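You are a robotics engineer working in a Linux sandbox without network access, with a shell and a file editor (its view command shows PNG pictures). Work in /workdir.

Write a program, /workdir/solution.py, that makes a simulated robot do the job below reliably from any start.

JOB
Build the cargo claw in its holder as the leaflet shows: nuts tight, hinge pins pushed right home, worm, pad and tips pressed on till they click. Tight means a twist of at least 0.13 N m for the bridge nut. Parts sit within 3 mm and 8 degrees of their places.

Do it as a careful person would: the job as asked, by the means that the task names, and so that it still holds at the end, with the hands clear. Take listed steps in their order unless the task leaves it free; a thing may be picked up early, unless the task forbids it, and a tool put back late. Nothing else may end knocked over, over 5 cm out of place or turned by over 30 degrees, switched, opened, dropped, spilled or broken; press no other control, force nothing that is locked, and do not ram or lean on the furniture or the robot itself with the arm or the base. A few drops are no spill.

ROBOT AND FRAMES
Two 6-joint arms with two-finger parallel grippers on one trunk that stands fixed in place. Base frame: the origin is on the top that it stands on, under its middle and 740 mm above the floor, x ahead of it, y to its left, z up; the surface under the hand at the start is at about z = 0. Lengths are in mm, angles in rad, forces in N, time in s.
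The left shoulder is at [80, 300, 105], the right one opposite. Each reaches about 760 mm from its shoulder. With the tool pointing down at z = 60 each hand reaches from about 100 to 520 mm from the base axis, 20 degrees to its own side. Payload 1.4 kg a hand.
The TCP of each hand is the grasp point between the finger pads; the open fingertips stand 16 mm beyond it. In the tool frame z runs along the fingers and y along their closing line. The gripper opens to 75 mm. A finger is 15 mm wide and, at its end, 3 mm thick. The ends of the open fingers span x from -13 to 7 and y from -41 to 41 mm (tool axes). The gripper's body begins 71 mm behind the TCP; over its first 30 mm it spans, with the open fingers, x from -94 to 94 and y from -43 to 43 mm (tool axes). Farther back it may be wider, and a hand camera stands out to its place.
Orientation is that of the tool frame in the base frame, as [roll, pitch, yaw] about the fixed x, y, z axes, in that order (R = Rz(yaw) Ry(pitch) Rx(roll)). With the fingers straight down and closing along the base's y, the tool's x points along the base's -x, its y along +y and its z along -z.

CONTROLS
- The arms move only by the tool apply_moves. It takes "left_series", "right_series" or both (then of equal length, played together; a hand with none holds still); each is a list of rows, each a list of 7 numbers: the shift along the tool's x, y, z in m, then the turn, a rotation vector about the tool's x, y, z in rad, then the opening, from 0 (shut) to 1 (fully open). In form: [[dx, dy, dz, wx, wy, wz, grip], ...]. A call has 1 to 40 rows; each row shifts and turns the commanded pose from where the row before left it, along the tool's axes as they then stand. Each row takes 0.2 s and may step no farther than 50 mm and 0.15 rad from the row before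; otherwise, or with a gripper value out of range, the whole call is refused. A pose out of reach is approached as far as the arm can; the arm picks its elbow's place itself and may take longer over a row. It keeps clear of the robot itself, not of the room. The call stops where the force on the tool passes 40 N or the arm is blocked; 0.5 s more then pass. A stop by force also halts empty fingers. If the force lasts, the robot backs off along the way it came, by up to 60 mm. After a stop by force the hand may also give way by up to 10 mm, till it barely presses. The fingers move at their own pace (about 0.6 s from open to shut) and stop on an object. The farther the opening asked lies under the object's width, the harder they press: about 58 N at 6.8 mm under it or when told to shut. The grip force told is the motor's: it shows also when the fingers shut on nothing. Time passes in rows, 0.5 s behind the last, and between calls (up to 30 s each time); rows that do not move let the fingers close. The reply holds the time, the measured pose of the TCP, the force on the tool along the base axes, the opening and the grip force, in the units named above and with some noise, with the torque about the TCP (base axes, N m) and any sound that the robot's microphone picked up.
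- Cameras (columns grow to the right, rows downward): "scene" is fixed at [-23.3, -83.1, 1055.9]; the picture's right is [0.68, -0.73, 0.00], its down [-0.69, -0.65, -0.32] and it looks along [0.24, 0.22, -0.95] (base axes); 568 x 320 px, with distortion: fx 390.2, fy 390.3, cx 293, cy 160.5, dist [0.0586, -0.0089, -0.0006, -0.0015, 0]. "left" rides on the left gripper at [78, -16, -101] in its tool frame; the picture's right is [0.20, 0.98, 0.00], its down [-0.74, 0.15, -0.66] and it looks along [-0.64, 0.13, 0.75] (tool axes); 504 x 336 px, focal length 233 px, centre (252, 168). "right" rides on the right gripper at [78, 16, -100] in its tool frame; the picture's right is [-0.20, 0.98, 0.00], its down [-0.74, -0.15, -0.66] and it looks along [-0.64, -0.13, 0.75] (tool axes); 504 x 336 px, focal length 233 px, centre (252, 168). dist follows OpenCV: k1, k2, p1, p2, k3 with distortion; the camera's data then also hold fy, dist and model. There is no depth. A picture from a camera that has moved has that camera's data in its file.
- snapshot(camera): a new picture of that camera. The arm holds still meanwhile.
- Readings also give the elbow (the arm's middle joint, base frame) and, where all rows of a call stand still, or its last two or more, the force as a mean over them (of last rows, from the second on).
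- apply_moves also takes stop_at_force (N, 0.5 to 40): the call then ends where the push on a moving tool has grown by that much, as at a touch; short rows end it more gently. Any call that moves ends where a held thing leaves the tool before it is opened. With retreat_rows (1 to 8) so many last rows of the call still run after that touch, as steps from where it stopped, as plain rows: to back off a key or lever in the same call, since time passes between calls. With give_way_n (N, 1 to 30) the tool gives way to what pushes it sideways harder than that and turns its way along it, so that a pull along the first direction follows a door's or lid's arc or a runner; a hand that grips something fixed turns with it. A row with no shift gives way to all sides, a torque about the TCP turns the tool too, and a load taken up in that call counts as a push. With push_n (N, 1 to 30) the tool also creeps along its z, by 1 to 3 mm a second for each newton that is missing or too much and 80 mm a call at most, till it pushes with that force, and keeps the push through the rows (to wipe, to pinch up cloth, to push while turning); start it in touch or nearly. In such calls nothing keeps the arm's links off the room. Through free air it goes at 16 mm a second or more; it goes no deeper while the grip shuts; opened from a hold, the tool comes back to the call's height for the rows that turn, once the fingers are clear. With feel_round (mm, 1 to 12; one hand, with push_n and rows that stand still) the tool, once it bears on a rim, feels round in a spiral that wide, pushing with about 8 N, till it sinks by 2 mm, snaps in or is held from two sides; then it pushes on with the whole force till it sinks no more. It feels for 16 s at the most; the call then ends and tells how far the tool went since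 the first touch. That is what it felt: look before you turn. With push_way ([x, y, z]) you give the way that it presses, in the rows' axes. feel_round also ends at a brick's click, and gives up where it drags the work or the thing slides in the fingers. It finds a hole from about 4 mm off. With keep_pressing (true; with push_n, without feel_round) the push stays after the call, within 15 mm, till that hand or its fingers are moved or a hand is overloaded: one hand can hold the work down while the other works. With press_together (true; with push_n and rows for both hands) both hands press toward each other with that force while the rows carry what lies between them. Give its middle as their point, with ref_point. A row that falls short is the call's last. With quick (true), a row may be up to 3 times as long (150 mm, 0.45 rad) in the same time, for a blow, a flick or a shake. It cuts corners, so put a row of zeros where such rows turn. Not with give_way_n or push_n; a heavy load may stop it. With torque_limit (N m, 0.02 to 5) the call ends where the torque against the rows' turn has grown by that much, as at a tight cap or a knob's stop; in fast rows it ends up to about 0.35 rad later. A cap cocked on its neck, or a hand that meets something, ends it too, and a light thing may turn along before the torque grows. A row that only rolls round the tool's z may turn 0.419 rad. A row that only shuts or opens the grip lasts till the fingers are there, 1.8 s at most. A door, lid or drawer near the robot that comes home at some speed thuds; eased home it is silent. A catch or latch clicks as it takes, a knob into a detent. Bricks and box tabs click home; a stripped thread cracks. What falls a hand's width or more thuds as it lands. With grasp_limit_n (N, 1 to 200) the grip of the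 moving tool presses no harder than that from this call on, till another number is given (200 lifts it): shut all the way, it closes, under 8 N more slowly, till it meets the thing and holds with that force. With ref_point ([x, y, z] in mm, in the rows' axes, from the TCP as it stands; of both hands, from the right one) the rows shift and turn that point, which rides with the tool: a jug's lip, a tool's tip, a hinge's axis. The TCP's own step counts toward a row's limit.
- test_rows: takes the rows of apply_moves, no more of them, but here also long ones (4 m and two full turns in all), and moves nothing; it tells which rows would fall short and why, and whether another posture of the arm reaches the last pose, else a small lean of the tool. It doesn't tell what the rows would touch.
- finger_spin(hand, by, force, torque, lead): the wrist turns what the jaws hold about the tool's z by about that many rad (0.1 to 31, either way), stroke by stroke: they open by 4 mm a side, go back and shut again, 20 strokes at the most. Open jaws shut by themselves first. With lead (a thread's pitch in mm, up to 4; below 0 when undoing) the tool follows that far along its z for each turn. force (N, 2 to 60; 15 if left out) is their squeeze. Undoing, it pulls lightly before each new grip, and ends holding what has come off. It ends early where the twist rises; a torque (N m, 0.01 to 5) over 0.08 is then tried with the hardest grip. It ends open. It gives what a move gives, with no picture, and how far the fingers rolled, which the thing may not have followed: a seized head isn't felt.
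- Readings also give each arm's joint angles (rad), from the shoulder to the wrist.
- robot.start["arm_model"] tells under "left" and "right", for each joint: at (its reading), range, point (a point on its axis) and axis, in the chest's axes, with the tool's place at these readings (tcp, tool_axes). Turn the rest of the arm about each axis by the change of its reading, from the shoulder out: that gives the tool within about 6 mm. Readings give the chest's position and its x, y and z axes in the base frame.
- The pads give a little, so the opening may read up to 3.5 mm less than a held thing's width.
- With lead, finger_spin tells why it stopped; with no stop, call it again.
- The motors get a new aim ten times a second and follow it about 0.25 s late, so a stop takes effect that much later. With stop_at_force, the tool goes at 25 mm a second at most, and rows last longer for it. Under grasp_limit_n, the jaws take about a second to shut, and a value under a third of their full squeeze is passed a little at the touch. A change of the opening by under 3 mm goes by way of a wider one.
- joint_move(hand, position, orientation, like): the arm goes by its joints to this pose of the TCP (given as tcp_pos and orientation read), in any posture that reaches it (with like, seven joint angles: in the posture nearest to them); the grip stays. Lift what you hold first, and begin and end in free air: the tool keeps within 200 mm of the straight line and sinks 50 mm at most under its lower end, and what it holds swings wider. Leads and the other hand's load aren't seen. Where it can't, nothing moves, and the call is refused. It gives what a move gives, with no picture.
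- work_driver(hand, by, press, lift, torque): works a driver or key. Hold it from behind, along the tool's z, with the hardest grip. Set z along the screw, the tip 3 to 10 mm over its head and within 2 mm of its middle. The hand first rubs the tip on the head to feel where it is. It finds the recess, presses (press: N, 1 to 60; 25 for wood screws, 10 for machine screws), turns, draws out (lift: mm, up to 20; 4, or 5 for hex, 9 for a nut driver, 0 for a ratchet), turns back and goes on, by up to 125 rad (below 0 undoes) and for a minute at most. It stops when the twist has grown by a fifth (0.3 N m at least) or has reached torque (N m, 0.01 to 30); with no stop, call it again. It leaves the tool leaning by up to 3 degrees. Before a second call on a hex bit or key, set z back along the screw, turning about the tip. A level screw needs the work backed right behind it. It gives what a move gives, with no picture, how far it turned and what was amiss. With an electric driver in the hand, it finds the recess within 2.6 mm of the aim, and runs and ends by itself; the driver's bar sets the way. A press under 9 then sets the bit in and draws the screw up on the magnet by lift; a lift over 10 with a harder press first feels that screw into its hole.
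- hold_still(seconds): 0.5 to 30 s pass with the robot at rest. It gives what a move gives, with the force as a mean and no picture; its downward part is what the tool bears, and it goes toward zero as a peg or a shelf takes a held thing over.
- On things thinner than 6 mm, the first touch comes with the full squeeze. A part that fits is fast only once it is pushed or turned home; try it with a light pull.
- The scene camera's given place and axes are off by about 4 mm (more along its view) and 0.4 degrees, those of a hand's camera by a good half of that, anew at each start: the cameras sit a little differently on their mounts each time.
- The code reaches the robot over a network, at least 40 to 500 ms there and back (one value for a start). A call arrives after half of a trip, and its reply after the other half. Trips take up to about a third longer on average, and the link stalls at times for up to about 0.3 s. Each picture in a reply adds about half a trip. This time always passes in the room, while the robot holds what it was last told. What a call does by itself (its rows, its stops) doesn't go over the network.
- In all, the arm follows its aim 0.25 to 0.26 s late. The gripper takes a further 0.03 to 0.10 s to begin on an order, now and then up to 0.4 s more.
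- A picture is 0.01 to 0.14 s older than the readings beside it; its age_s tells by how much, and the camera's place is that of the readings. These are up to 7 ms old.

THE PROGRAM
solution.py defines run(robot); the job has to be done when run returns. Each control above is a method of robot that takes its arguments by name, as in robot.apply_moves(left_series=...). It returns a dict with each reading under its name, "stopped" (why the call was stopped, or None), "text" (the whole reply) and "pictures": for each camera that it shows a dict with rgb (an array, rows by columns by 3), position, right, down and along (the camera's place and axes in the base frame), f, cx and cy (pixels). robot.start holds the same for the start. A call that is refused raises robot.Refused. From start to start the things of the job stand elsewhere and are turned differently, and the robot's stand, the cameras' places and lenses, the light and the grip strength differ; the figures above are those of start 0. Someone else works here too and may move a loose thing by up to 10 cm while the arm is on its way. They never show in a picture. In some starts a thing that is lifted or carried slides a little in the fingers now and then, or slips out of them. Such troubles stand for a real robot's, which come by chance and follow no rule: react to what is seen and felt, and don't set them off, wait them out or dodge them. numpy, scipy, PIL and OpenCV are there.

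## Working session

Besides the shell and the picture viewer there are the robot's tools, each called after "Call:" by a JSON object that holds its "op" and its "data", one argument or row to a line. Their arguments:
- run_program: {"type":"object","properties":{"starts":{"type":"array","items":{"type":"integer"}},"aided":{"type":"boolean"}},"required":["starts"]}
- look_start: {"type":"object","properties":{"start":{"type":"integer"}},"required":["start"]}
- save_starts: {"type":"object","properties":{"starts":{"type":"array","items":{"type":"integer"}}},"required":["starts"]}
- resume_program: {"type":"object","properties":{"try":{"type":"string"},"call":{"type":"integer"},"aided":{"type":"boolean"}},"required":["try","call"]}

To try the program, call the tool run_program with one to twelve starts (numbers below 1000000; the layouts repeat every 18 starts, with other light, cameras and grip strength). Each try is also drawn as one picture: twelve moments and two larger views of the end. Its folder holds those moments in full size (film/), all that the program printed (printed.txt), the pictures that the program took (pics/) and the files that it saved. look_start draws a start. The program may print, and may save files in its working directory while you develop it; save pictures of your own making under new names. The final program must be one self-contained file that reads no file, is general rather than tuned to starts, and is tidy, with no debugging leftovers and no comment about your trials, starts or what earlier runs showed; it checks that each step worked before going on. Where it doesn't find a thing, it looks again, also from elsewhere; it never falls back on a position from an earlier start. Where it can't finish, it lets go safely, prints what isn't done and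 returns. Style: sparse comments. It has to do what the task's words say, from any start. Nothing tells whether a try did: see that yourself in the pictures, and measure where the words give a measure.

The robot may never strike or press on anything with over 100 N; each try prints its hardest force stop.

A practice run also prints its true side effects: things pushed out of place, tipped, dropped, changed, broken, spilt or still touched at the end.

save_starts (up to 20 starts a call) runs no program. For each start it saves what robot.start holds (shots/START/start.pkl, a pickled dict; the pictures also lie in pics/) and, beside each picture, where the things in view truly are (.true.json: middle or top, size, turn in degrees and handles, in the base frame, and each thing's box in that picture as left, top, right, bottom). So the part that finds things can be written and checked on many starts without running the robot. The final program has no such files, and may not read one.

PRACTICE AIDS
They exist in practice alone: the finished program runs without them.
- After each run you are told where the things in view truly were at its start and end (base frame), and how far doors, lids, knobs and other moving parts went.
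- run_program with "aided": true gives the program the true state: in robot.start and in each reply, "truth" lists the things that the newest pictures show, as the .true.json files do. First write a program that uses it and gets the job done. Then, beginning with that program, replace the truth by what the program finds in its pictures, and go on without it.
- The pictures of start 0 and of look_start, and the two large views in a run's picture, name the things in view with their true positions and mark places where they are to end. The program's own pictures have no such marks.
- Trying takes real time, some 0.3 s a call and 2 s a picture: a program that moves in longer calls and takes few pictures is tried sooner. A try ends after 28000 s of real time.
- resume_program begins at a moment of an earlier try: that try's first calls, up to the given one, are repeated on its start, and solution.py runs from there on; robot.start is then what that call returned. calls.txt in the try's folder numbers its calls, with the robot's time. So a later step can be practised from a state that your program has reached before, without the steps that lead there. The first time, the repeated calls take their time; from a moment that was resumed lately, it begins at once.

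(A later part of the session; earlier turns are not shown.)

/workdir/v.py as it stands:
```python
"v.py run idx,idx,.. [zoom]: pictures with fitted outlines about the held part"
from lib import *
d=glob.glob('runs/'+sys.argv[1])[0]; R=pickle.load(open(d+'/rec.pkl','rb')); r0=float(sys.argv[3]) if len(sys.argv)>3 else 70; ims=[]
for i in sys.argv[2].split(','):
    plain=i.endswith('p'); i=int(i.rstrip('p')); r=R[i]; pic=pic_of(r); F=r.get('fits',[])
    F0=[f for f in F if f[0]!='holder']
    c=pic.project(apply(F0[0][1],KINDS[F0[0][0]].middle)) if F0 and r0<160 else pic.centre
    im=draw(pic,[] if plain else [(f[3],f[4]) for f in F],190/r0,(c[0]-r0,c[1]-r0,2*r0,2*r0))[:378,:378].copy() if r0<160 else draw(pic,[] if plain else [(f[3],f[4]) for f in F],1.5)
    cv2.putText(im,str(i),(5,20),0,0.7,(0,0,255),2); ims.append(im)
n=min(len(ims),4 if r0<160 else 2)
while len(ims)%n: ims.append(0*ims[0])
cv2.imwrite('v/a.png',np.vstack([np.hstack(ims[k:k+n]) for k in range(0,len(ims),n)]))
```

```bash
cd /workdir; cat src/f_world.py src/f_zfallen.py
```

```text
# ---------------------------------------------------------------- where the things are

WIDE, NARROW = 14, 7


def lying(kind, T, mm, deg, sink=0.01):
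    """Covariance of a thing that rests at T and is unsure in its place and heading alone."""
    A = adjoint(frame(T[:3, :3].T))
    return A @ spread([mm, mm, sink], [0.01, 0.01, 0.01 if kind.round and abs(T[2, 2]) > 0.9 else deg]) @ A.T


class Thing:
    """A shape with an uncertain pose on the table, on another thing or in a hand."""

    def __init__(self, belief, kind, T, cov):
        self.belief, self.kind, self.block = belief, kind, belief.add(0, 0)
        self.shape, self.middle, self.radius = kind.shape, kind.middle, kind.radius
        self.seat = self.width = self.hold = self.grip = self.exit = None
        self.score, self.shown, self.suspect, self.gap = 1, 0, False, WIDE
        self.put(None, T, cov)

    def put(self, parent, T, cov):
        self.parent, self.origin = parent, T
        self.belief.reset(self.block, cov)

    def local(self):
        return self.origin @ twist(self.belief.x[self.block])

    def place(self):
        """The pose, and its world twist per change of the belief."""
        W, G = self.parent.place() if self.parent else (np.eye(4), np.zeros((6, len(self.belief.x))))
        W = W @ self.local()
        G[:, self.block] = adjoint(W)
        return W, G

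    def centre(self):
        return apply(self.pose(), self.middle)

    def pose(self):
        if self.parent is None:
            return self.local()
        return (self.parent.tool() if isinstance(self.parent, Arm) else self.parent.pose()) @ self.local()


class View:
    """A fresh picture of a hand camera, in which things can be measured."""

    def __init__(self, arm, things, pic=None):
        self.arm, self.things, self.belief = arm, things, arm.belief
        self.pic = pic or arm.snapshot()
        FITS.clear()  #dev

    def hand(self):
        T = inv(self.arm.lens_pose())
        return [(PALM, T)] + [(JAWS[s], T @ shift(0, s * self.arm.width / 2)) for s in JAWS]

    def others(self, thing, T):
        """The hand, and the things that lie before or behind the one at T."""
        eye, items = inv(self.arm.camera()[0]), self.hand()
        P = apply(T, thing.middle)
        for other in self.things:
            if other is not thing:
                U = eye @ other.pose()
                Q = apply(U, other.middle)
                if rad(angle(P, Q)) < 1.2 * (thing.radius / norm(P) + other.radius / norm(Q)) + 0.05:
                    items.append((other.shape, U))
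        return items

    def blur(self, thing, T):
        """Covariance of what a model's flaws make of a fitted pose; depth is the least sure."""
        P = apply(T, thing.middle)
        along, scale = T[:3, :3].T @ unit(P), norm(P) / self.pic.f
        cov = spread(0.15 * scale + 0.03, np.degrees(0.2 * scale / thing.radius))
        cov[:3, :3] += np.outer(along, along) * ((0.8 if thing.kind in PARTS else 0.12) * scale * norm(P) / thing.radius) ** 2
        A = adjoint(shift(*thing.middle))
        return A @ cov @ A.T

    def haze(self, part, T):
        """Covariance for what one picture hardly tells of a small part: its distance, and its tilt toward the camera."""
        P, A, cov = apply(T, part.middle), adjoint(shift(*part.middle)), np.zeros((6, 6))
        along = np.outer(*[unit(P) @ T[:3, :3]] * 2)
        cov[:3, :3], cov[3:, 3:] = along * (norm(P) / 12) ** 2, (np.eye(3) - along) * (2.5 * norm(P) / self.pic.f / part.radius) ** 2
        return A @ cov @ A.T

    def fit(self, thing, slack=0):
        """Fits a thing about where it is believed to be, give or take a further covariance."""
        (C, eye), (W, G) = self.arm.camera(), thing.place()
        H, T = adjoint(inv(W)) @ (G - eye), inv(C) @ W
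        cov, P = H @ self.belief.P @ H.T + self.blur(thing, T) + slack, apply(T, thing.middle)
        J = (np.eye(3) - np.outer(unit(P), unit(P))) @ T[:3, :3] @ np.c_[np.eye(3), -skew(thing.middle)]
        reach = 3 * np.sqrt(np.linalg.eigvalsh(J @ cov @ J.T)[-1]) * self.pic.f / max(P[2], 30)
        step = self.pic.spacing(thing, T)
        if reach > 5:
            fit = search_fit(self.pic, thing.shape, T, cov, self.others(thing, T), min(reach, 60), step=step)
        else:
            fit = Fit(self.pic, thing.shape, T, cov, self.others(thing, T), step=step)
        fit.H, fit.change = H, untwist(inv(T) @ fit.T)
        fit.before = cov + self.haze(thing, T) * (thing.kind in PARTS)
        fit.shown, fit.tinted, _, _, fit.bare = self.likeness(thing.kind, fit.T, self.others(thing, fit.T))
        fit.alike = fit.count > 15 and (fit.tinted > 0.5 or (fit.score > 0.55 and fit.bare < 0.35))
        return fit

    def take(self, fit):
        """Learns from a fit; the less so, the farther the linear model has had to stretch."""
        stretch = min(0.3, 2 * norm(fit.change[3:]) + norm(fit.change[:3]) / 300)
        after = inv(inv(fit.before) + fit.info)
        self.belief.absorb(fit.H, fit.before, after @ np.linalg.solve(fit.cov, fit.change), after + stretch ** 2 * (fit.before - after))
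        return stretch

    def measure(self, thing, score=0.45, surprise=6.0, again=True):
        """Fits a thing and, if the fit is good, learns from it."""
        fit = self.fit(thing)
        fit.good = fit.alike and fit.score > score and fit.surprise < surprise
        if again: FITS.append((thing, fit))  #dev
        if fit.good and self.take(fit) > 0.08 and again:
            self.measure(thing, score, surprise, False)
        return fit

    def take_bearings(self, thing):
        """Measures a fixed thing. Where that is not as expected, the arm has given way."""
        fit = self.measure(thing, surprise=3.5)
        if fit.alike and not fit.good:
            self.belief.loosen(self.arm.drift, np.diag((2.5 * self.arm.DRIFT) ** 2))
            self.belief.loosen(self.arm.flex, np.diag(self.arm.FLEX ** 2))
            self.measure(thing, 0.48, 5)

    def measure_jaws(self):
        """Learns from the sight of the jaws' blades how the camera sits on the hand."""
        blades = Shape([s for side in JAWS for s in placed(shift(0, side * self.arm.width / 2), JAWS[side].solids[:4])])
        T, H = inv(self.arm.lens_pose()), np.zeros((6, len(self.belief.x)))
        H[:, self.arm.mount] = -adjoint(inv(T))
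        cov = H @ self.belief.P @ H.T + spread(0.15, 0.1)
        fit = search_fit(self.pic, blades, T, cov, [(PALM, T)], 14)
        if fit.score > 0.45 and fit.surprise < 6:
            self.belief.absorb(H, cov, untwist(inv(T) @ fit.T), fit.cov)
        return fit

    def sees(self, thing, margin=0):
        P = apply(inv(self.arm.camera()[0]) @ thing.pose(), thing.middle)
        return 40 < P[2] and norm(P) < 560 and self.pic.inside(self.pic.project(P), -margin * thing.radius * self.pic.f / P[2])

    def covered(self, things=None):
        """The pixels that the hand and the known things account for."""
        eye, mask = inv(self.arm.camera()[0]), np.zeros(self.pic.rgb.shape[:2], np.uint8)
        for shape, T in self.hand() + [(thing.shape, eye @ thing.pose()) for thing in (self.things if things is None else things)]:
            for V, _ in shape.solids:
                P = apply(T, V)
                if P[:, 2].min() > 20:
                    cv2.fillConvexPoly(mask, cv2.convexHull(np.round(self.pic.project(P)).astype(np.int32)), 1)
        return grown(mask, 2)

    def likeness(self, kind, T, others=(), covered=None):
        """How much of a thing at T is in sight, how much of that has its tints, how much of its surroundings
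        is table, the middle of its leading tints, and how much of its place is table."""
        P = apply(T, kind.shape.V)
        grid = self.pic.window(P)
        if grid.size < 18 or P[:, 2].min() < 20:
            return 0, 0, 0, None, 0
        rays, (u, v) = self.pic.rays(grid.reshape(-1, 2)), np.moveaxis(grid, -1, 0)
        depth, solid, _ = kind.shape.cast(T, rays)
        body, material = np.isfinite(depth).reshape(u.shape), kind.shape.material[solid].reshape(u.shape)
        plain = (first_hits(others, rays)[0] >= depth).reshape(u.shape) if covered is None else ~covered[v, u]
        tint, core, ring = self.pic.tints[v, u], grown(body, -1) & plain, grown(body, 3) & ~grown(body, 1) & plain
        leading = body & plain & (SHOWS[material] & kind.key).any(-1) & ~SHOWS[material, 0]
        if not core.any() or not leading.any():
            return 0, 0, 0, None, 0
        shown = (body & plain).sum() / body.sum() * self.pic.inside(self.pic.project(P), 0).mean()
        clean, bare = (tint[ring] == 0).sum() / (ring.sum() + 1), (tint[core] == 0).mean()
        return shown, SHOWS[material, tint][core].mean(), clean, grid[leading].mean(0), bare

    def ground(self, uv, height):
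        """The point at some height that a pixel shows."""
        C = self.arm.camera()[0]
        ray = C[:3, :3] @ self.pic.rays(np.asarray(uv, float))
        return C[:3, 3] + ray * (height - C[2, 3]) / min(ray[2], -0.05)

    def patches(self, kind, covered):
        """Middles of the unexplained patches that have a kind's tints and about its size."""
        mask = grown(grown(kind.key[self.pic.tints] & ~covered, -1), 1)
        _, _, boxes, middles = cv2.connectedComponentsWithStats(mask.astype(np.uint8))
        eye = self.arm.camera()[0][:3, 3]
        for (_, _, width, height, area), uv in zip(boxes[1:], middles[1:]):
            spot = self.ground(uv, 10)
            scale = norm(spot - eye) / self.pic.f / norm(self.pic.rays(uv))
            if norm(spot - eye) < min(520, 2 * eye[2]) and spot[0] > -40 and area > 15:
                if 0.3 < np.sqrt(area) * scale / kind.radius and max(width, height) * scale / kind.radius < 3.6:
                    yield uv

    def doubt(self, W):
        """Covariance of the camera's pose, as it shows in a thing at W."""
        H = adjoint(inv(W)) @ self.arm.camera()[1]
        return H @ self.belief.P @ H.T

    def guesses(self, kind, uv, covered):
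        """The best fits of a kind, in any of its ways of lying, to the patch at uv."""
        C, rough = self.arm.camera()[0], []
        for rest in kind.rests:
            middle = apply(rest, kind.middle)
            W = moved(rest, self.ground(uv, middle[2]) - middle)
            for last in (False, False, True)[kind in PARTS:]:
                shown, tinted, clean, at, _ = self.likeness(kind, inv(C) @ W, covered=covered)
                if at is not None and not last:
                    W = moved(W, self.ground(uv, middle[2]) - self.ground(at, middle[2]))
            rough.append((tinted * clean * (shown > 0.4), W))
        for rating, W in sorted(rough, key=lambda pair: -pair[0])[:3]:
            if rating > 0.3:
                probe, T = Thing(Belief(), kind, W, 0), inv(C) @ W
                cov = lying(kind, W, 3 + kind.radius / 6, 10, 1) + self.doubt(W)
                fit = search_fit(self.pic, kind.shape, T, cov, self.others(probe, T), 5 + kind.radius / 6, step=self.pic.spacing(probe, T))
                shown, tinted, clean = self.likeness(kind, fit.T, covered=covered)[:3]
                if shown > 0.6 and fit.count > 18 and fit.score > 0.55 and fit.score * tinted * clean > (0.5 if kind in PARTS else 0.36):
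                    found, middle = C @ fit.T, apply(W, kind.middle)
                    turn = rot(UP * rotvec(found[:3, :3] @ W[:3, :3].T)) @ W[:3, :3]
                    spot = self.ground(self.pic.project(apply(fit.T, kind.middle)), middle[2])
                    yield fit.score * tinted * clean, kind, frame(turn, spot - turn @ kind.middle)

    def adopt(self, kind, W):
        """Adds a thing at W if the picture bears it out."""
        thing = Thing(self.belief, kind, W, lying(kind, W, 15, 5))
        if self.measure(thing, 0.55, 4.5).good:
            self.things[:] = [old for old in self.things
                              if old.parent or norm(old.centre() - thing.centre()) > 0.5 * min(kind.radius, old.radius)]
            self.things.append(thing)

    def discover(self, kinds, near=None):
        covered, eye = self.covered(), inv(self.arm.camera()[0])
        found = [guess for kind in kinds for uv in self.patches(kind, covered)
                 if near is None or norm(self.ground(uv, 10) - near) < 640 for guess in self.guesses(kind, uv, covered)]
        taken = []
        for _, kind, W in sorted(found, key=lambda guess: -guess[0]):
            P = apply(eye @ W, kind.middle)
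            if all(rad(angle(P, other)) > 0.8 * radius / norm(other) for other, radius in taken):
                taken.append((P, kind.radius))
                self.adopt(kind, W)

    def count_slots(self, rack):
        """A rack that was partly hidden is easily mistaken by one slot; moves it along if it then fits better."""
        origin, ratings = rack.origin, {}
        for step in (0, -SLOT_STEP, SLOT_STEP):
            rack.origin = origin @ shift(0, step)
            fit = self.fit(rack, spread([0.5, 1, 0.01], 0.1) * bool(step))
            ratings[step] = fit.score * fit.tinted * fit.alike - 0.06 * bool(step)
        log("  slots", np.round(list(ratings.values()), 2))  #dev
        rack.origin = origin @ shift(0, max(ratings, key=ratings.get))

    def discover_fingers(self, rack):
        if self.sees(rack) and sum(thing.kind is FINGER for thing in self.things) < FINGER.count:
            self.count_slots(rack)
        for slot in SLOTS:
            poses = rack.pose() @ slot @ RACK.turns
            probes = [Thing(self.belief, FINGER, W, lying(FINGER, W, 1.5, 1.5, 0.2) + spread(0.01, 1)) for W in poses
                      if not any(old.kind is FINGER and norm(old.pose()[:3, 3] - W[:3, 3]) < 20 for old in self.things)]
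            fits = [(self.fit(probe), probe) for probe in probes if self.sees(probe)]
            fit, probe = max(fits, key=lambda pair: pair[0].score * pair[0].tinted, default=(None, None))
            if fit and fit.shown > 0.6 and fit.score > 0.5 and fit.tinted > 0.7:
                self.take(fit)
                self.things.append(probe)

    def study(self, kinds):
        """Measures the known things in sight, forgets loose ones that are gone, and adds new ones of some kinds."""
        for thing in sorted(self.things, key=lambda thing: -thing.radius):
            if thing.parent is None and self.sees(thing, thing.kind not in PARTS) and (thing.kind not in PARTS or self.sure()):
                fit = self.measure(thing)
                if thing.kind in PARTS and not fit.good and fit.shown > 0.75 and fit.bare > 0.5:
                    self.things.remove(thing)
        for kind in (HOLDER, RACK):
            if not any(thing.kind is kind for thing in self.things):
                self.discover([kind])
        for thing in list(self.things):
            if thing.kind is RACK and self.sure():
                self.discover_fingers(thing)
            if thing.kind is HOLDER and self.sure():
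                self.discover(kinds, thing.centre())

    def sure(self):
        """Whether the camera's tilt is known well enough to tell small things apart by their places."""
        return np.trace(self.doubt(np.eye(4))[3:5, 3:5]) < rad(1.2) ** 2
# ---------------------------------------------------------------- parts that have fallen

class Glimpse:
    """A kept picture, and those of its pixels that may show a kind and that the hand and some things do not explain."""

    def __init__(self, view, kind, things):
        self.pic, self.kind, self.camera = view.pic, kind, view.arm.camera()[0]
        self.scene = view.hand() + [(thing.shape, inv(self.camera) @ thing.pose()) for thing in things]
        width, height = self.pic.size
        rays = self.pic.rays(np.moveaxis(np.mgrid[0:height:2, 0:width:2][::-1], 0, -1).reshape(-1, 2) + 0.5)
        hits = [first_hits(self.scene, some) for some in np.array_split(rays, 12)]
        depth, _, _, material, _ = (np.concatenate(column) for column in zip(*hits))
        depth = np.minimum(depth, self.camera[2, 3] / np.maximum(-rays @ self.camera[2, :3], 0.05))
        self.depth, material = (np.kron(a.reshape(-1, (width + 1) // 2), np.ones((2, 2), int))[:height, :width]
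                                for a in (depth, material))
        tints = SHOWS[kind.shape.material[kind.shape.material != MATERIAL["hole"]]].any(0)
        odd = np.array([(self.pic.tints == tint) & ~grown(SHOWS[material, tint], 3) for tint in range(1, len(tints))])
        self.odd, self.foreign = grown(grown(odd[tints[1:]].any(0), -1), 1), odd[~tints[1:]].any(0)
        self.shows, self.eye = tints[self.pic.tints], self.camera[:3, 3]

    def spots(self):
        """About where the odd patches of the kind's leading tints and size lie, unless foreign things surround them."""
        leading = self.odd & self.kind.key[self.pic.tints]
        count, labels = cv2.connectedComponents(grown(leading, 3).astype(np.uint8))
        for label in range(1, count):
            v, u = np.nonzero((labels == label) & leading)
            uv, depth = np.c_[u, v], np.percentile(self.depth[v, u], 70) - 8
            size, P = depth / self.pic.f / self.kind.radius, self.pic.rays(uv.mean(0)) * depth
            if 60 < norm(P) < 520 and len(u) > max(15, 0.06 / size ** 2) and np.ptp(uv, axis=0).max() * size < 3.2:
                if self.foreign[grown(labels == label, 4) & (labels != label)].mean() < 0.5:
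                    yield apply(self.camera, P)

    def aside(self, places, spot):
        """How far some places lie from the line of sight of a spot."""
        return norm(np.cross(places - self.eye, unit(spot - self.eye)), axis=1)

    def focus(self, earlier):
        """Settles on the patch whose line of sight best meets those of earlier glimpses. Tells whether there is one."""
        last, nearer = earlier[-1], np.arange(-30, 130, 4)
        places = last.spot + nearer[:, None] * unit(last.eye - last.spot)
        doubt = abs(nearer) / 10 + sum(one.aside(places, one.spot) for one in earlier)
        misses = lambda spot: doubt - doubt.min() + self.aside(places, spot)
        spot = min(self.spots(), key=lambda spot: misses(spot).min(), default=None)
        if spot is None or misses(spot).min() > 16 + self.kind.radius / 2:
            return False
        self.spot = self.eye + unit(spot - self.eye) * norm(places[misses(spot).argmin()] - self.eye)
        P, pixels = apply(inv(self.camera), self.spot), np.argwhere(self.odd)[:, ::-1]
        self.pixels = pixels[norm(pixels - self.pic.project(P), axis=1) < (1.3 * self.kind.radius + 3) * self.pic.f / P[2]]
        v, u = distance_transform_edt(~grown(self.shows, 1), return_distances=False, return_indices=True)
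        self.ways_in = np.stack([u - np.arange(u.shape[1]), v - np.arange(len(v))[:, None]], -1)
        return len(self.pixels) > 10

    def misfit(self, X, material):
        """How badly each of many sets of points covers the patch, in mm, and the shift that would help."""
        P = apply(inv(self.camera), X).astype(np.float32)
        uv, scale = self.pic.project(P).astype(np.float32), P[:, :1, 2:] / self.pic.f
        u, v = np.moveaxis(np.clip(uv + 0.5, 0, self.pic.size - 1).astype(int), -1, 0)
        strays = self.ways_in[v, u] * scale * (self.pic.inside(uv) & (P[..., 2] < self.depth[v, u] + 6))[..., None]
        pixels = self.pixels[::len(self.pixels) // 50 + 1]
        unlike = np.float32(1e5) * ~SHOWS[material, self.pic.tints[pixels[:, 1:], pixels[:, :1]]]
        nearest = ((uv * uv).sum(-1)[:, None] - np.float32(2 * pixels) @ np.swapaxes(uv, 1, 2) + unlike).argmin(-1)
        bare = (pixels - np.take_along_axis(uv, nearest[..., None], 1)) * scale
        steps = np.stack([(some / np.maximum(norm(some, axis=2, keepdims=True) / 10, 1)).mean(1) for some in (strays, bare)])
        return sum(np.minimum(norm(some, axis=2), 10).mean(1) for some in (strays, bare)), steps.sum(0) @ self.camera[:3, :2].T

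    def overlap(self, W):
        """The share of the patch and of the kind at W that agree."""
        T, (u, v) = inv(self.camera) @ W, self.pixels.T
        depth, solid, _ = self.kind.shape.cast(T, self.pic.rays(self.pixels))
        agreed = (np.isfinite(depth) & SHOWS[self.kind.shape.material[solid], self.pic.tints[v, u]]).sum()
        grid = self.pic.window(apply(T, self.kind.shape.V), 1e5).reshape(-1, 2)
        (depth, solid, _), (u, v) = self.kind.shape.cast(T, self.pic.rays(grid)), grid.T
        wrong = ((depth < self.depth[v, u] + 6) & ~SHOWS[self.kind.shape.material[solid], self.pic.tints[v, u]]).sum()
        return agreed / (len(self.pixels) + wrong)


def meeting(glimpses):
    """The point nearest to the lines of sight of the patches of some glimpses."""
    weights = [1.03 * np.eye(3) - np.outer(*[unit(one.spot - one.eye)] * 2) for one in glimpses]
    return np.linalg.solve(sum(weights), sum(W @ one.spot for W, one in zip(weights, glimpses)))


def rough_poses(kind, glimpses, count=16):
    """The poses, in any attitude, that best cover the patches of some glimpses."""
    ups = []
    for tilt, way in itertools.product(range(0, 91 if kind is BUSH else 181, 30), range(0, 360, 30)):
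        R = (turn_y(tilt) @ turn_z(way))[:3, :3]
        if all(((R @ kind.turns[:, :3, :3])[:, 2] @ other[2]).max() < 0.99 for other in ups):
            ups.append(R)
    R = np.array([spin(2, rad(heading)) @ up for up in ups for heading in range(0, 360, 20)
                  if heading < kind.period or abs(up[2, 2]) < 0.99])
    skins = [(surface([solid], kind.radius / 4), MATERIAL[solid[1]]) for solid in kind.shape.solids if solid[1] != "hole"]
    points, material = np.vstack([X for X, _ in skins]), np.concatenate([[m] * len(X) for X, m in skins])
    W = frame(R, meeting(glimpses) - R @ points.mean(0))
    for keep in (2000, 2000, 600, 300, 100, 100, 100, count):
        costs, shifts = zip(*(one.misfit(apply(W, points), material) for one in glimpses))
        W = moved(W, 1.5 * np.mean(shifts, 0))[np.argsort(sum(costs))[:keep]]
    return W


def fine_pose(kind, glimpses, W):
    """Fits a pose to the edges in one glimpse after another. Returns a rating of it, and the pose."""
    cov = kind.about_middle(4, 12)
    for reach in (7, 3):
        scores = []
        for one in glimpses:
            T = inv(one.camera) @ W
            fit = search_fit(one.pic, kind.shape, T, cov, one.scene, reach, step=one.pic.spacing(kind, T))
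            if fit.count > 15 and fit.score > 0.3:
                W, cov = one.camera @ fit.T, fit.cov + kind.about_middle(0.8, 2.5)
            scores.append(fit.score if fit.count > 15 else 0.4)
    sunk = max(-3 - apply(W, kind.shape.V)[:, 2].min(), 0)
    log("    fallen %.2f %.2f" % (np.mean(scores), np.mean([one.overlap(W) for one in glimpses])), apply(W, kind.middle), W[:3, 2], W[:3, 0], "sunk %.1f" % sunk)  #dev
    return 0.7 * np.mean(scores) + 0.3 * np.mean([one.overlap(W) for one in glimpses]) - 0.02 * sunk, W


def fallen_pose(kind, glimpses):
    """The best rating of a pose in some glimpses, and that pose. The likeliest one is also tried end for end."""
    rated = [fine_pose(kind, glimpses, W) for W in rough_poses(kind, glimpses)]
    best = lambda: max(rated, key=lambda pair: pair[0])
    flips = [shift(*kind.middle) @ turn @ shift(*-kind.middle) for turn in (turn_x(180), turn_y(180), turn_z(180))]
    rated += [fine_pose(kind, glimpses, best()[1] @ flip) for flip in flips if kind is not BUSH]
    return best()
```

```bash
cd /workdir; cat t34.py; echo ------; cat t31.py; echo ------; cat t35.py; echo -----; cat fake.py; cat sub.py
```

```text
exec(open('t33.py').read().split("g=from_upper_arm")[0]); exec("def gap"+open('t33.py').read().split("def gap")[1].split("body=")[0])
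old=[(np.array(m[2].split(),float),float(m[4])) for l in open('runs/020_start0/printed.txt') if (m:=re.search(r'lean (\d+) \S+ \[(.*?)\] (\d) .*short by (\S+) mm',l))]
old=old[:12]+old[18:]
Q=np.vstack([Q,[q for q,_ in old]]); bad=np.r_[bad,[s for _,s in old]]
bd=gap(Q,HAND_BODY[HAND_BODY[:,0]<=20]); res=[]
for c in itertools.product(range(70,121,5),range(-26,-9,4),range(-120,-69,5)):
    d=gap(Q,np.array([c],float))
    for r in range(30,70,1):
      for rb in (45,48,52,55):
        g=np.minimum(d-r,bd-rb); res.append((((g>0)&(bad>0)).sum()*2+((g<=0)&(bad==0)).sum(),c,r,rb))
for r in sorted(res)[:8]: print(r)
_,c,r,rb=sorted(res)[0]; g=np.minimum(gap(Q,np.array([c],float))-r,bd-rb)
print('ok',np.sort(g[bad==0]).round()[:25]); print('bad',np.sort(g[bad>0]).round()[-20:])
------
from lib import *
for run,p in (('021_start26',(145,281)),('021_start22',(125,236)),('021_start18',(151,364)),('021_start18',(139,210))):
    f={'021_start26':'bench653.pkl','021_start22':'bench1061.pkl','021_start18':'bench.pkl'}[run]
    B=undump(f'runs/{run}/{f}'); B.shunned=[]
    if run.endswith('18'): B.things[:]=[t for t in B.things if t.kind in (HOLDER,RACK,PIN)]
    part=min(B.loose(PIN),key=lambda t:norm(t.centre()[:2]-p)); W=part.pose()
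    print(run,part.centre().round(),'x',W[:3,0])
    for arm,park in ((B.arms[0],0.15),(B.arms[1],0.15),(B.arms[1],1.2)):
        Bench.parked=lambda s,a:np.array([park*np.sign(a.link.base[1]),-0.45,1.25,1.6,0,0])
        ter=B.terrain(arm,part)
        for x,w in ((-14,11.8),(-4,11.8),(12,4.2)):
            keys=list(itertools.product((0,180),range(-90,91,15),range(-45,61,5)))
            P=np.array([W@shift(x,0,3.8)@pointing(h+s,l)@shift(*-PINCH) for h,s,l in keys])
            c=B.ease(arm,ter,P,hand_points(w+14)[::2]); g=from_upper_arm(arm,np.nan_to_num(arm.joints_for(P)))
            o=[]
            for s in range(-90,91,15):
                m=np.array([k[1]==s for k in keys])&np.isfinite(c)
                if m.any():
                    k=np.flatnonzero(m)[(c+np.interp(g,[0,8,18,35],[8,2.5,.5,0]))[m].argmin()]; o.append('%d:%.1f/g%d/h%dl%d'%(s,c[k],g[k],keys[k][0],keys[k][2]))
            print(' ',arm.name,park,x,' '.join(o))
------
import sys; ARG=sys.argv[1:]; sys.argv=sys.argv[:1]
from fake import *
import fake
exec(open('fake2.py').read().split("def recover")[0].split("SEAT={}")[1])
lib.log=lambda *a:print(*a) if 'relay' in str(a[0]) else None
B=fake.B=undump(f'runs/021_start21/end.pkl',Sim(3)); B.shunned=[]; B.ghosts=[]
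for a in B.arms: a.held=None; a.read=lambda r:None; a.send([B.parked(a)],12)
kind=FINGER; p=np.array([424.4,492.5,6.7]); z=unit(np.array([0.41,0.91,0])); x=[-0.91,0.41,0]; y=unit(np.cross(z,x)); R=np.array([np.cross(y,z),y,z]).T
part=Thing(B.belief,kind,frame(R,p-R@kind.middle),spread(1,1)); B.things.append(part)
S=seats_of(B)['finger']
for t in B.things: print(t.kind.name,t.centre().round(),end='; ')
for arm in B.hands:
    P=B.picks(arm,B.terrain(arm,part),part); print(arm.name,[(g,kind.widths[g],round(angle(kind.grips[g][:3,2],-UP)),round(angle((part.pose()@kind.grips[g])[:3,2],-UP)),round(s.cost,1)) for g,s in P.items()])
t=B.terrain(B.arms[0],part); im=np.clip(t.maps[1].reshape(t.SIZE)[200:1000,400:1800]/2,0,255).astype(np.uint8)
im=cv2.cvtColor(im,cv2.COLOR_GRAY2BGR)
for v in apply(part.pose(),kind.shape.V): cv2.circle(im,(int(v[1]+600),int(v[0]+100)),2,(0,0,255),-1)
for sp in B.spots(kind,kind.upright,True): v=sp[0].T[:3,3]; cv2.circle(im,(int(v[1]+600),int(v[0]+100)),8,(0,255,0),-1); print(v.round(),end=' ')
cv2.imwrite('v/b.png',im[::-1,::-1])
if ARG: m=B.next_move(part,S[0]); print('%.1f'%m.cost,m.seat and m.seat.pose()[:3,3])
-----
"offline check of planning logic: perfect arm, no pictures"
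import lib
from lib import *
import traceback,resource
RNG=np.random.default_rng(0)
class Sim:
    class Refused(Exception): pass
    def __init__(s,n): s.start=Fake(n).start; s.clock=0; s.truth=None; s.calls=0
    def test_rows(s,**k): return dict(text='every row is in reach')
CUR=dict(seat=None,stop=0,nut=0)
def fake_send(a,aims,opening=None,**o):
    a.opening=a.opening if opening is None else opening
    aims=a.spaced(aims); a.robot.clock+=0.2*len(aims)+0.8; a.clock=a.robot.clock; a.aim=aims[-1]; a.note(a.link.pose(a.aim)); a.force=np.zeros(3); a.moment=np.zeros(3)
    seat=CUR['seat']
    if a.held and seat:
        off=B.offset(a.held,seat)
        if norm(off[:2])<12:
            if off[2]>CUR['stop']+1.5 and CUR.get('hit'): CUR.update(stop=0,hit=False)
            if off[2]<CUR['stop']:
                a.note(a.link.pose(a.joints_for(moved(a.tool(),seat.way()*(off[2]-CUR['stop']))))); a.force=-5*seat.way(); CUR['hit']=True
                if CUR['stop']==0 and seat.clicks: a.clicked=True
    if a.opening==0:
        a.width=B.mv.width-1
        if not a.held:
            CUR['nut']+=len(aims)
            if CUR['nut']>290: a.moment[2]=0.3
    else: a.width=a.opening
    a.squeeze=58*(a.opening==0)
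    return True
class F: shown=1; good=True; score=.8; surprise=0; alike=True; tinted=1; count=99; change=np.zeros(6)
class FV:
    def __init__(s,arm,things): s.arm=arm; arm.robot.clock+=0.5
    def measure(s,t,*a,**k): FITS.append((t,F)); return F
    def sees(s,*a): return True
    def fit(s,*a): return F
    def take(s,*a): pass
    take_bearings=take
def push(a,f,p,rows=3): a.send([a.joints_for(moved(a.tool(),unit(f)*1.2))]*4)
Arm.push=push; Arm.rock=lambda a,f,s,p:a.send([a.aim]*19); Arm.strain_for=lambda a,*k:np.zeros(6)
Arm.send=fake_send; Arm.shut=lambda a,n=0:a.wait(2,0); Arm.sync=lambda a,q:None; Arm.lead=lambda a,c,q:0*c
Bench.recover=lambda b,k,n:None
lib.View=FV; lib.show=lambda *a:None; Bench.look=lambda b,arm:FV(arm,[])
KEEP=("MOVE","SETBACK","TIGHTEN","POKE")+tuple(sys.argv[2:])
lib.log=lambda *a:print(*a) if str(a[0]).startswith(KEEP) else None
oa=Handler.approach
def approach(b,m,o): b.mv=m; CUR.update(seat=None,nut=0); oa(b,m,o)
Handler.approach=approach
oc=Handler.carry
def carry(b,arm,seat): CUR['seat']=None; s=oc(b,arm,seat); CUR.update(seat=seat,stop=(seat.gate.depth if seat.gate else 0)*(RNG.random()<0.3),hit=False); return s
Handler.carry=carry
om=Job.measure_pins
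def mp(b,pins):
    om(b,pins)
    for p in pins:
        if getattr(p,'m',0): p.origin=p.seat.T
        p.m=1
Job.measure_pins=mp
L=pickle.load(open('/workdir/layouts.pkl','rb'))
def setup(n):
    global B
    B=Job(Sim(n)); things,B.table,e=L[n]; B.ends=[min(e[0],-430),max(e[1],430)]; B.seen[:]=True
    for a in B.arms: a.lens=inv(a.link.pose(a.q))@camera_pose(B.robot.start['pictures'][a.name]); a.read=lambda r:None; a.send([B.parked(a)],12)
    for k,T in things: B.things.append(Thing(B.belief,KINDS[k],T,spread(1,1)))
    B.holder,B.rack=B.all(HOLDER)[0],B.all(RACK)[0]
    B.belief.P*=0.003
    return B
if __name__=='__main__':
  for n in map(int,sys.argv[1].split(',')):
    print('=====',n); t0=time.time(); setup(n)
    try: list(B.build()); B.finish()
    except Exception: print(traceback.format_exc()[-900:])
    print('clock',B.robot.clock,'cpu',time.time()-t0,'rss',resource.getrusage(0).ru_maxrss/1000)
def sub(f,a,b,n=1):
    s=open(f).read(); assert s.count(a)==n,(f,a,s.count(a)); open(f,'w').write(s.replace(a,b))
```

```bash
cd /workdir; cat src/c_fit.py | sed -n 1,75p; ./lg 021_start30 "MOVE.*nut" 400 "align|nudge|advance|pressed|twisted|stroke|fallen|travel" | cut -c1-190 | head -120
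```

```text
# ---------------------------------------------------------------- fitting shapes to pictures

class Picture:
    """One picture of a hand camera, with its colour gradients."""

    def __init__(self, data):
        self.rgb = np.asarray(data["rgb"], np.uint8)
        self.f = float(data["f"])
        self.centre = np.array([data["cx"], data["cy"]], float) - 0.5
        self.size = np.array(self.rgb.shape[1::-1])
        self.smooth = cv2.GaussianBlur(self.rgb.astype(np.float32) @ CHANNELS.T, (0, 0), 0.6)
        gain = (110 / (cv2.blur(self.smooth[..., 0], (9, 9)) + 30))[..., None] ** 0.6 / 32
        self.gx = cv2.Scharr(self.smooth, -1, 1, 0) * gain
        self.gy = cv2.Scharr(self.smooth, -1, 0, 1) * gain
        self.floor = max(1.2, 1.6 * float(np.median(norm(self.gx[::3, ::3], axis=2))))

    def project(self, X):
        return self.f * X[..., :2] / np.maximum(X[..., 2:], 1e-3) + self.centre

    def rays(self, uv):
        return np.concatenate([(uv - self.centre) / self.f, np.ones(np.shape(uv)[:-1] + (1,))], -1)

    def inside(self, uv, margin=3):
        return ((uv > margin) & (uv < self.size - 1 - margin)).all(-1)

    @cached_property
    def direction_maps(self):
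        """Evidence of an edge across each of eight directions."""
        xx, xy, yy = (np.einsum("ijk,ijk->ij", *pair) for pair in itertools.combinations_with_replacement((self.gx, self.gy), 2))
        turns = np.arange(8, dtype=np.float32) * np.float32(np.pi / 4)
        across = [np.sqrt(abs(xx + yy + (xx - yy) * np.cos(a) + 2 * xy * np.sin(a)) / 2) for a in turns]
        excess = [np.maximum(across[k] - across[k - 4] - 0.5 * self.floor, 0) for k in range(8)]
        return [cv2.GaussianBlur(s / (s + 5), (0, 0), 1.0) for s in excess]

    @cached_property
    def tints(self):
        """The tint number of each pixel. The table is the bluest of the large light areas."""
        rgb = cv2.GaussianBlur(self.rgb.astype(np.float32), (0, 0), 0.7)
        sample = rgb[::4, ::4][rgb[::4, ::4, 1] > min(75, rgb[::4, ::4, 1].mean())] + 1
        warmth = np.log(sample[:, 0] / sample[:, 2])
        mode = np.percentile(warmth, 8, method="nearest")
        for _ in range(3):
            near = abs(warmth - mode) < 0.05
            mode = warmth[near].mean()
        rgb *= np.float32(MATERIALS["table"][0] / np.median(sample[near], axis=0))
        r, g, b = cv2.split(np.log(rgb + 12))
        traits = (r + g + b) / 3, r - b, g - (r + b) / 2
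        return np.argmin([np.log(1 + sum(((t - m) / s) ** 2 for t, m, s in zip(traits, mean, sd)) / 5)
                          + float(np.log(sd).sum()) / 4 for mean, sd in TINTS.values()], axis=0)

    def spacing(self, thing, T):
        """Pixels between the points of a thing's outline."""
        return float(np.clip(thing.radius * self.f / norm(apply(T, thing.middle)) / 25, 1.3, 3))

    def window(self, X, most=900):
        """An even grid of pixels over some points and their surroundings."""
        uv = self.project(X)
        rim = 4 + 0.1 * np.ptp(uv, axis=0).max()
        low, high = (np.clip(end, 0, self.size).astype(int) for end in (uv.min(0) - rim, uv.max(0) + rim + 1))
        step = int(np.sqrt(np.prod(high - low) / most)) + 1
        return np.moveaxis(np.mgrid[low[0]:high[0]:step, low[1]:high[1]:step], 0, -1)


def grown(mask, by):
    """A mask widened by so many pixels, or narrowed if by is below zero."""
    change = cv2.dilate if by > 0 else cv2.erode
    return change(mask.astype(np.uint8), np.ones((2 * abs(by) + 1,) * 2, np.uint8)) > 0


def first_hits(items, rays):
    """Depth, item number, solid, material and normal of what camera rays meet among (shape, pose) items."""
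    n = len(rays)
    depth, item, solid = np.full(n, np.inf), np.full(n, -1), np.zeros(n, int)
    material, normal = np.zeros(n, int), np.zeros((n, 3))
    for k, (shape, T) in enumerate(items):
MOVE 394 nut right 2.5 351 -296 8 -> 352 -67 93 lean 20 0 0 12 0 0 18.5 
 #64 nut:0.8/1.7 
 #65 nut:0.8/2.6 
 closing 0.3 0.0 0.6 0 -0.2 0.6 true 352 -296 7 yaw -132.0 z 0.0 14.0 
 closed 15.9 50.0 -0.9 0.7 1.8 
 #66 nut:0.7/1.3 4.3 0.0 11.9 
 carry 1.3 0.6 0.2 1.3 1.2 0.0 0.1 15.6 10.0 0 0 17.7 
 NOTE right heard: thud stopped in row 9 right hand : the held thing left the tool; the commanded pose is now the measured one 
SETBACK 418 the arm was stopped on its way
SETBACK 418 the nut slipped out
 spot #67 360.2 -88.7 79.9 True False
 glimpse #68 1 359.5 -88.3 81.2 
 glimpse #69 2 362.1 -92.3 66.1 
 glimpse #70 3 362.8 -91.9 68.9 
 spot #70 346.5 -98.8 80.2 True False
 spot #70 360.0 -42.3 81.2 True False
 glimpse #71 1 360.4 -42.1 79.7 
 glimpse #72 2 361.5 -42.9 73.6 
 glimpse #73 3 360.9 -43.7 74.3 
 spot #73 347.8 -29.6 81.6 True False
 spot #73 300.2 -101.2 81.2 True False
 glimpse #74 1 295.3 -109.0 61 
 glimpse #75 2 294.2 -106.3 56.9 
 glimpse #76 3 291.4 -104.0 55.1 
 spot #76 290.3 -86.1 79.2 True False
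 spot #76 299.3 -28.3 79.1 True False
 glimpse #77 1 317.0 -30.8 162.9 
 glimpse #78 1 317.0 -30.8 162.9 
 glimpse #79 1 317.0 -30.8 162.9 
 glimpse #80 1 317.0 -30.8 162.9 
 glimpse #81 2 314.6 -25.3 158.6 
 glimpse #82 3 319.1 -23.8 158.1 
 spot #82 325.0 -11.5 28.4 True False
 glimpse #83 0 325.0 -11.5 28.4 
 glimpse #84 1 324.8 -14.5 20.5 
 glimpse #85 1 324.8 -14.5 20.5 
 glimpse #86 2 321.4 -14.1 18.9 
 glimpse #87 3 322.0 -13.1 15.9 
FOUND 550 nut 0.5 False 321 -11.9 13.5 -0.4 -0.8 0.3 -0.0 0.4 0.9 
 costs 2.8 2.8 40.0 40.0 
SETBACK 550 the nut cannot be reached
 spot #88 324.6 -10.2 27.3 True False
 glimpse #89 0 324.6 -10.2 27.3 
 glimpse #90 0 324.6 -10.2 27.3 
 spot #90 351.0 -25.1 66.7 True False
 glimpse #91 1 350.0 -27.9 53.6 
 glimpse #92 2 350.2 -27.3 63.3 
 glimpse #93 3 352.4 -27.0 59.9 
 spot #93 301.3 -25.8 80.9 True False
 glimpse #94 1 299.4 -22.8 82.6 
 glimpse #95 2 296.7 -24.2 73.7 
 glimpse #96 3 297.5 -25.6 71.8 
 spot #96 290.1 -41.0 81.3 True False
 spot #96 363.4 -38.7 81.6 True False
 spot #97 344.8 -28.9 78.0 True False
 spot #97 294.0 -29.3 80 True False
 spot #97 358.1 -42.3 78.6 True False
 spot #97 277.7 -39.4 78.3 True False
 spot #97 357.2 -91.4 79.8 True False
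 glimpse #98 1 360.4 -91.6 76.4 
 glimpse #99 2 362.5 -91.7 74.7 
 glimpse #100 3 362.6 -91.8 74.3 
 spot #100 279.8 -95.8 74.3 True False
 glimpse #101 1 285.6 -94.2 64.1 
 glimpse #102 2 285.8 -94.2 68.3 
 glimpse #103 2 285.8 -94.2 68.3 
 glimpse #104 3 289.3 -96.5 60.3 
 spot #104 342.3 -103.6 79.4 True False
 spot #104 295.7 -105.7 78.4 True False
 spot #104 202.3 -11.4 254.6 True False
 glimpse #105 0 202.3 -11.4 254.6 
 glimpse #106 1 200.4 -25.4 263.8 
 glimpse #107 1 200.4 -25.4 263.8 
 glimpse #108 1 200.4 -25.4 263.8 
 glimpse #109 2 201.5 -20.6 260.7 
 glimpse #110 2 201.5 -20.6 260.7 
 spot #110 194.1 -5.9 259.5 True False
 spot #111 293.2 182.3 196.8 True False
 glimpse #112 0 293.2 182.3 196.8 
 glimpse #113 0 293.2 182.3 196.8 
 spot #113 370.8 505.9 5.1 True False
 glimpse #114 0 370.8 505.9 5.1 
 glimpse #115 1 370.4 500.2 10.3 
 glimpse #116 1 370.4 500.2 10.3 
 spot #117 86.2 -391.4 7.2 True False
 glimpse #118 0 86.2 -391.4 7.2 
 glimpse #119 0 86.2 -391.4 7.2 
 spot #119 296.2 -458.3 265.5 True False
 glimpse #120 0 296.2 -458.3 265.5 
 glimpse #121 0 296.2 -458.3 265.5 
 spot #121 349.9 -468.4 264.7 True False
 spot #122 279.4 -419.5 251.6 True False
 spot #123 -90.6 409.4 7.8 True False
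 spot #123 515.6 551.8 2.8 True False
 spot #123 387.8 658.5 6.7 True False
 spot #123 241.7 705.2 7.8 True False
 spot #125 515.1 553.0 5.0 True False
 spot #125 312.0 713.1 6.3 True False
 spot #127 14.1 524.8 1.7 True False
 spot #128 268.7 -445.4 267.2 True False
 spot #130 127.7 447.8 249.4 True False
 spot #130 113.7 482.8 254.8 True False
 spot #131 231.3 -401.3 266.5 True False
 spot #132 326.0 -130.6 29.2 True False
 spot #133 261.6 615.2 7.2 True False
 spot #133 385.4 658.1 6.9 True False
 spot #134 165.5 484.3 257.0 True False
 spot #134 509.2 554.6 2.1 True False
 spot #134 382.4 656.9 6.7 True False
 spot #134 310.2 709.6 6.1 True False
 spot #134 372.6 778.4 7.9 True False
 spot #135 328.1 -129.3 28.5 True False
 costs 2.5 2.5 
MOVE 889 nut right 2.5 340 -354 8 -> 297 -67 93 lean 15 0 0 12 0 0 18.2 
 #136 nut:0.8/1.8 
 #137 nut:0.8/2.1 
 closing 0.7 0.8 -0.3 0.2 -0.4 -0.0 true 341 -354 7 yaw 174.0 z 0.0 14.0 
 closed 15.6 49.9 -0.6 -0.6 0.5 
 #138 nut:0.7/1.6 3.2 0.0 11.1 
 carry 1.3 0.7 0.1 1.3 1.3 0.0 0.2 15.6 10.0 0 0 18.6 
```

```bash
cd /workdir; cat t33.py; python v.py 021_start30 84,86,87,88,132,135 ; grep -n "FOUND\|SETBACK\|FAILED" runs/021_start30/log.txt | cut -c1-150; ls runs/021_start30; tail -5 runs/021_start30/printed.txt | cut -c1-600
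```

```text
from lib import *
O=pickle.load(open('runs/022_start26/probe.pkl','rb')); B=undump('runs/021_start26/bench653.pkl'); arm=B.arms[0]
D=[]
for name,park,i,x,s,h,l,q,t in O:
    if name=='left':
        m=re.search(r'short by (\S+) mm',t); D.append((q,float(m[1]) if m else 0,(i,x,s,l)))
Q=np.array([d[0] for d in D]); bad=np.array([d[1] for d in D])
g=from_upper_arm(arm,Q)
print('g ok ',np.sort(g[bad==0]).round()); print('g bad',sorted(zip(g[bad>0].round(),bad[bad>0])))
# single sphere on the hand against the upper arm's segment
P=arm.link.points(Q); T=arm.link.pose(Q); best=[]
for c in itertools.product(range(-20,111,10),range(-30,31,8),range(-150,-39,10)):
    X=apply(T,np.array([c],float))[:,0]
    for nm,A,Bq in (('upper',P[:,0],P[:,1]),('foot',arm.link.base+0*P[:,0],arm.link.base+0*P[:,0]+[0,0,105]),('sh',P[:,0],P[:,0]+[0,0,1])):
        t=np.clip(((X-A)*(Bq-A)).sum(1)/((Bq-A)**2).sum(1),0,1); d=norm(X-A-t[:,None]*(Bq-A),axis=1)
        o=np.argsort(d); e=np.cumsum(bad[o]==0)+(bad>0).sum()-np.cumsum(bad[o]>0); k=e.argmin(); best.append((e[k],c,nm,d[o][k].round()))
for b in sorted(best)[:12]: print(b)
print(P[0,0],Q[:3],Q.min(0),Q.max(0))
print()
old=[(np.array(m[2].split(),float),float(m[4])) for l in open('runs/020_start0/printed.txt') if (m:=re.search(r'lean (\d+) \S+ \[(.*?)\] (\d) .*short by (\S+) mm',l))]
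print(len(old)); QO=np.array([q for q,_ in old])
def gap(Q,pts):
    sh,el=np.moveaxis(arm.link.points(Q)[:,:2,None],1,0); X,way=apply(arm.link.pose(Q),pts)-sh,(el-sh)/arm.link.lengths[0]
    return norm(X-np.maximum((X*way).sum(-1,keepdims=True),0)*way,axis=2).min(1)
body=gap(Q,HAND_BODY[HAND_BODY[:,0]<=20])-55
res=[]
for c in itertools.product(range(50,111,6),range(-36,1,6),range(-140,-79,6)):
    d=gap(Q,np.array([c],float))
    for r in range(30,90,2):
        g=np.minimum(d-r,body); res.append((((g>0)&(bad>0)).sum()*2+((g<=0)&(bad==0)).sum(),c,r))
for r in sorted(res)[:6]: print(r)
_,c,r=sorted(res)[0]; g=np.minimum(gap(Q,np.array([c],float))-r,body)
print('ok',np.sort(g[bad==0]).round()[:25]); print('bad',np.sort(g[bad>0]).round()); print('body ok',np.sort(body[bad==0]).round()[:10])
print('old',np.minimum(gap(QO,np.array([c],float))-r,gap(QO,HAND_BODY[HAND_BODY[:,0]<=20])-55).round())
print(from_upper_arm(arm,QO).round())
print()
HP=hand_points(26)
def feats(Q):
    X=apply(arm.link.pose(Q),HP); b=arm.link.base
    plate=norm(np.maximum(abs(X-b-[0,0,10])-[36,100,10],0),axis=2).min(1)
    foot=norm(X-b-np.clip(X[...,2:],0,60)*UP,axis=2).min(1)
    sh=norm(X-arm.link.points(Q)[:,:1],axis=2); k=sh.argmin(1)
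    g=np.minimum(gap(Q,np.array([[82,-18,-92.]]))-52,gap(Q,HAND_BODY[HAND_BODY[:,0]<=20])-55)
    return np.c_[g,plate,foot,sh.min(1),HP[k],apply(arm.link.pose(Q),PINCH)[:,:2]]
for l,f,(q,s) in list(zip(open('runs/020_start0/printed.txt'),feats(QO),old))[:22]: print(l[:42],s,f.round())
F=feats(Q)[bad==0]
print('ok, smallest plate',F[np.argsort(F[:,1])[:3]].round()); print('foot',F[np.argsort(F[:,2])[:3]].round()); print('sh',F[np.argsort(F[:,3])[:3]].round())
R=B.arms[1]
for name,park,i,x,s,h,l,q,t in O:
    if name=='right' and park==1.2 and i in (1,3) and s<0 and 'other arm' not in t:
        X=apply(R.link.pose(q),HP); b=arm.link.base
        print(i,x,s,l,'B' if 'body' in t else 'ok','%.0f %.0f'%(norm(np.maximum(abs(X-b-[0,0,10])-[36,100,10],0),axis=1).min(),norm(X-b-np.clip(X[...,2:],0,60)*UP,axis=1).min()),end=' | ')
159:SETBACK 276 the bridge is not where it was
188:FOUND 294 bridge 0.79 True [  51.71 -450.82    9.6 ] [0. 0. 1.] [0.73 0.68 0.  ] ['true [  52. -451.    9.] yaw -47.0 z [0.0, 18.0]']
289:SETBACK 418 the arm was stopped on its way
290:SETBACK 418 the nut slipped out
436:FOUND 550 nut 0.57 False [321.   -11.9   13.57] [-0.4  -0.84  0.36] [-0.09  0.43  0.9 ] []
438:SETBACK 550 the nut cannot be reached
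858:FOUND 1067 nut 0.57 False [ 325.55 -121.33   13.15] [ 0.9   0.16 -0.41] [-0.38 -0.15 -0.91] []
859:SETBACK 1067 the nut cannot be reached
893:FOUND 1100 nut 0.61 False [ 332.84 -126.29    5.24] [-0.1   0.39  0.92] [-0.72  0.61 -0.34] []
894:SETBACK 1100 the nut cannot be reached
1101:FOUND 1312 nut 0.57 False [318.57 -10.98  15.88] [ 0.54 -0.22 -0.81] [-0.83  0.01 -0.56] []
1102:SETBACK 1312 the nut cannot be reached
1306:SETBACK 1622 no nut was found
1529:SETBACK 1917 no nut was found
1773:SETBACK 2238 no nut was found
bench.pkl
bench119.pkl
bench145.pkl
bench174.pkl
bench251.pkl
bench543.pkl
calls.txt
end.pkl
film
film.png
log.txt
mine
pics
printed.txt
rec.pkl
solution.py
start.pkl
```

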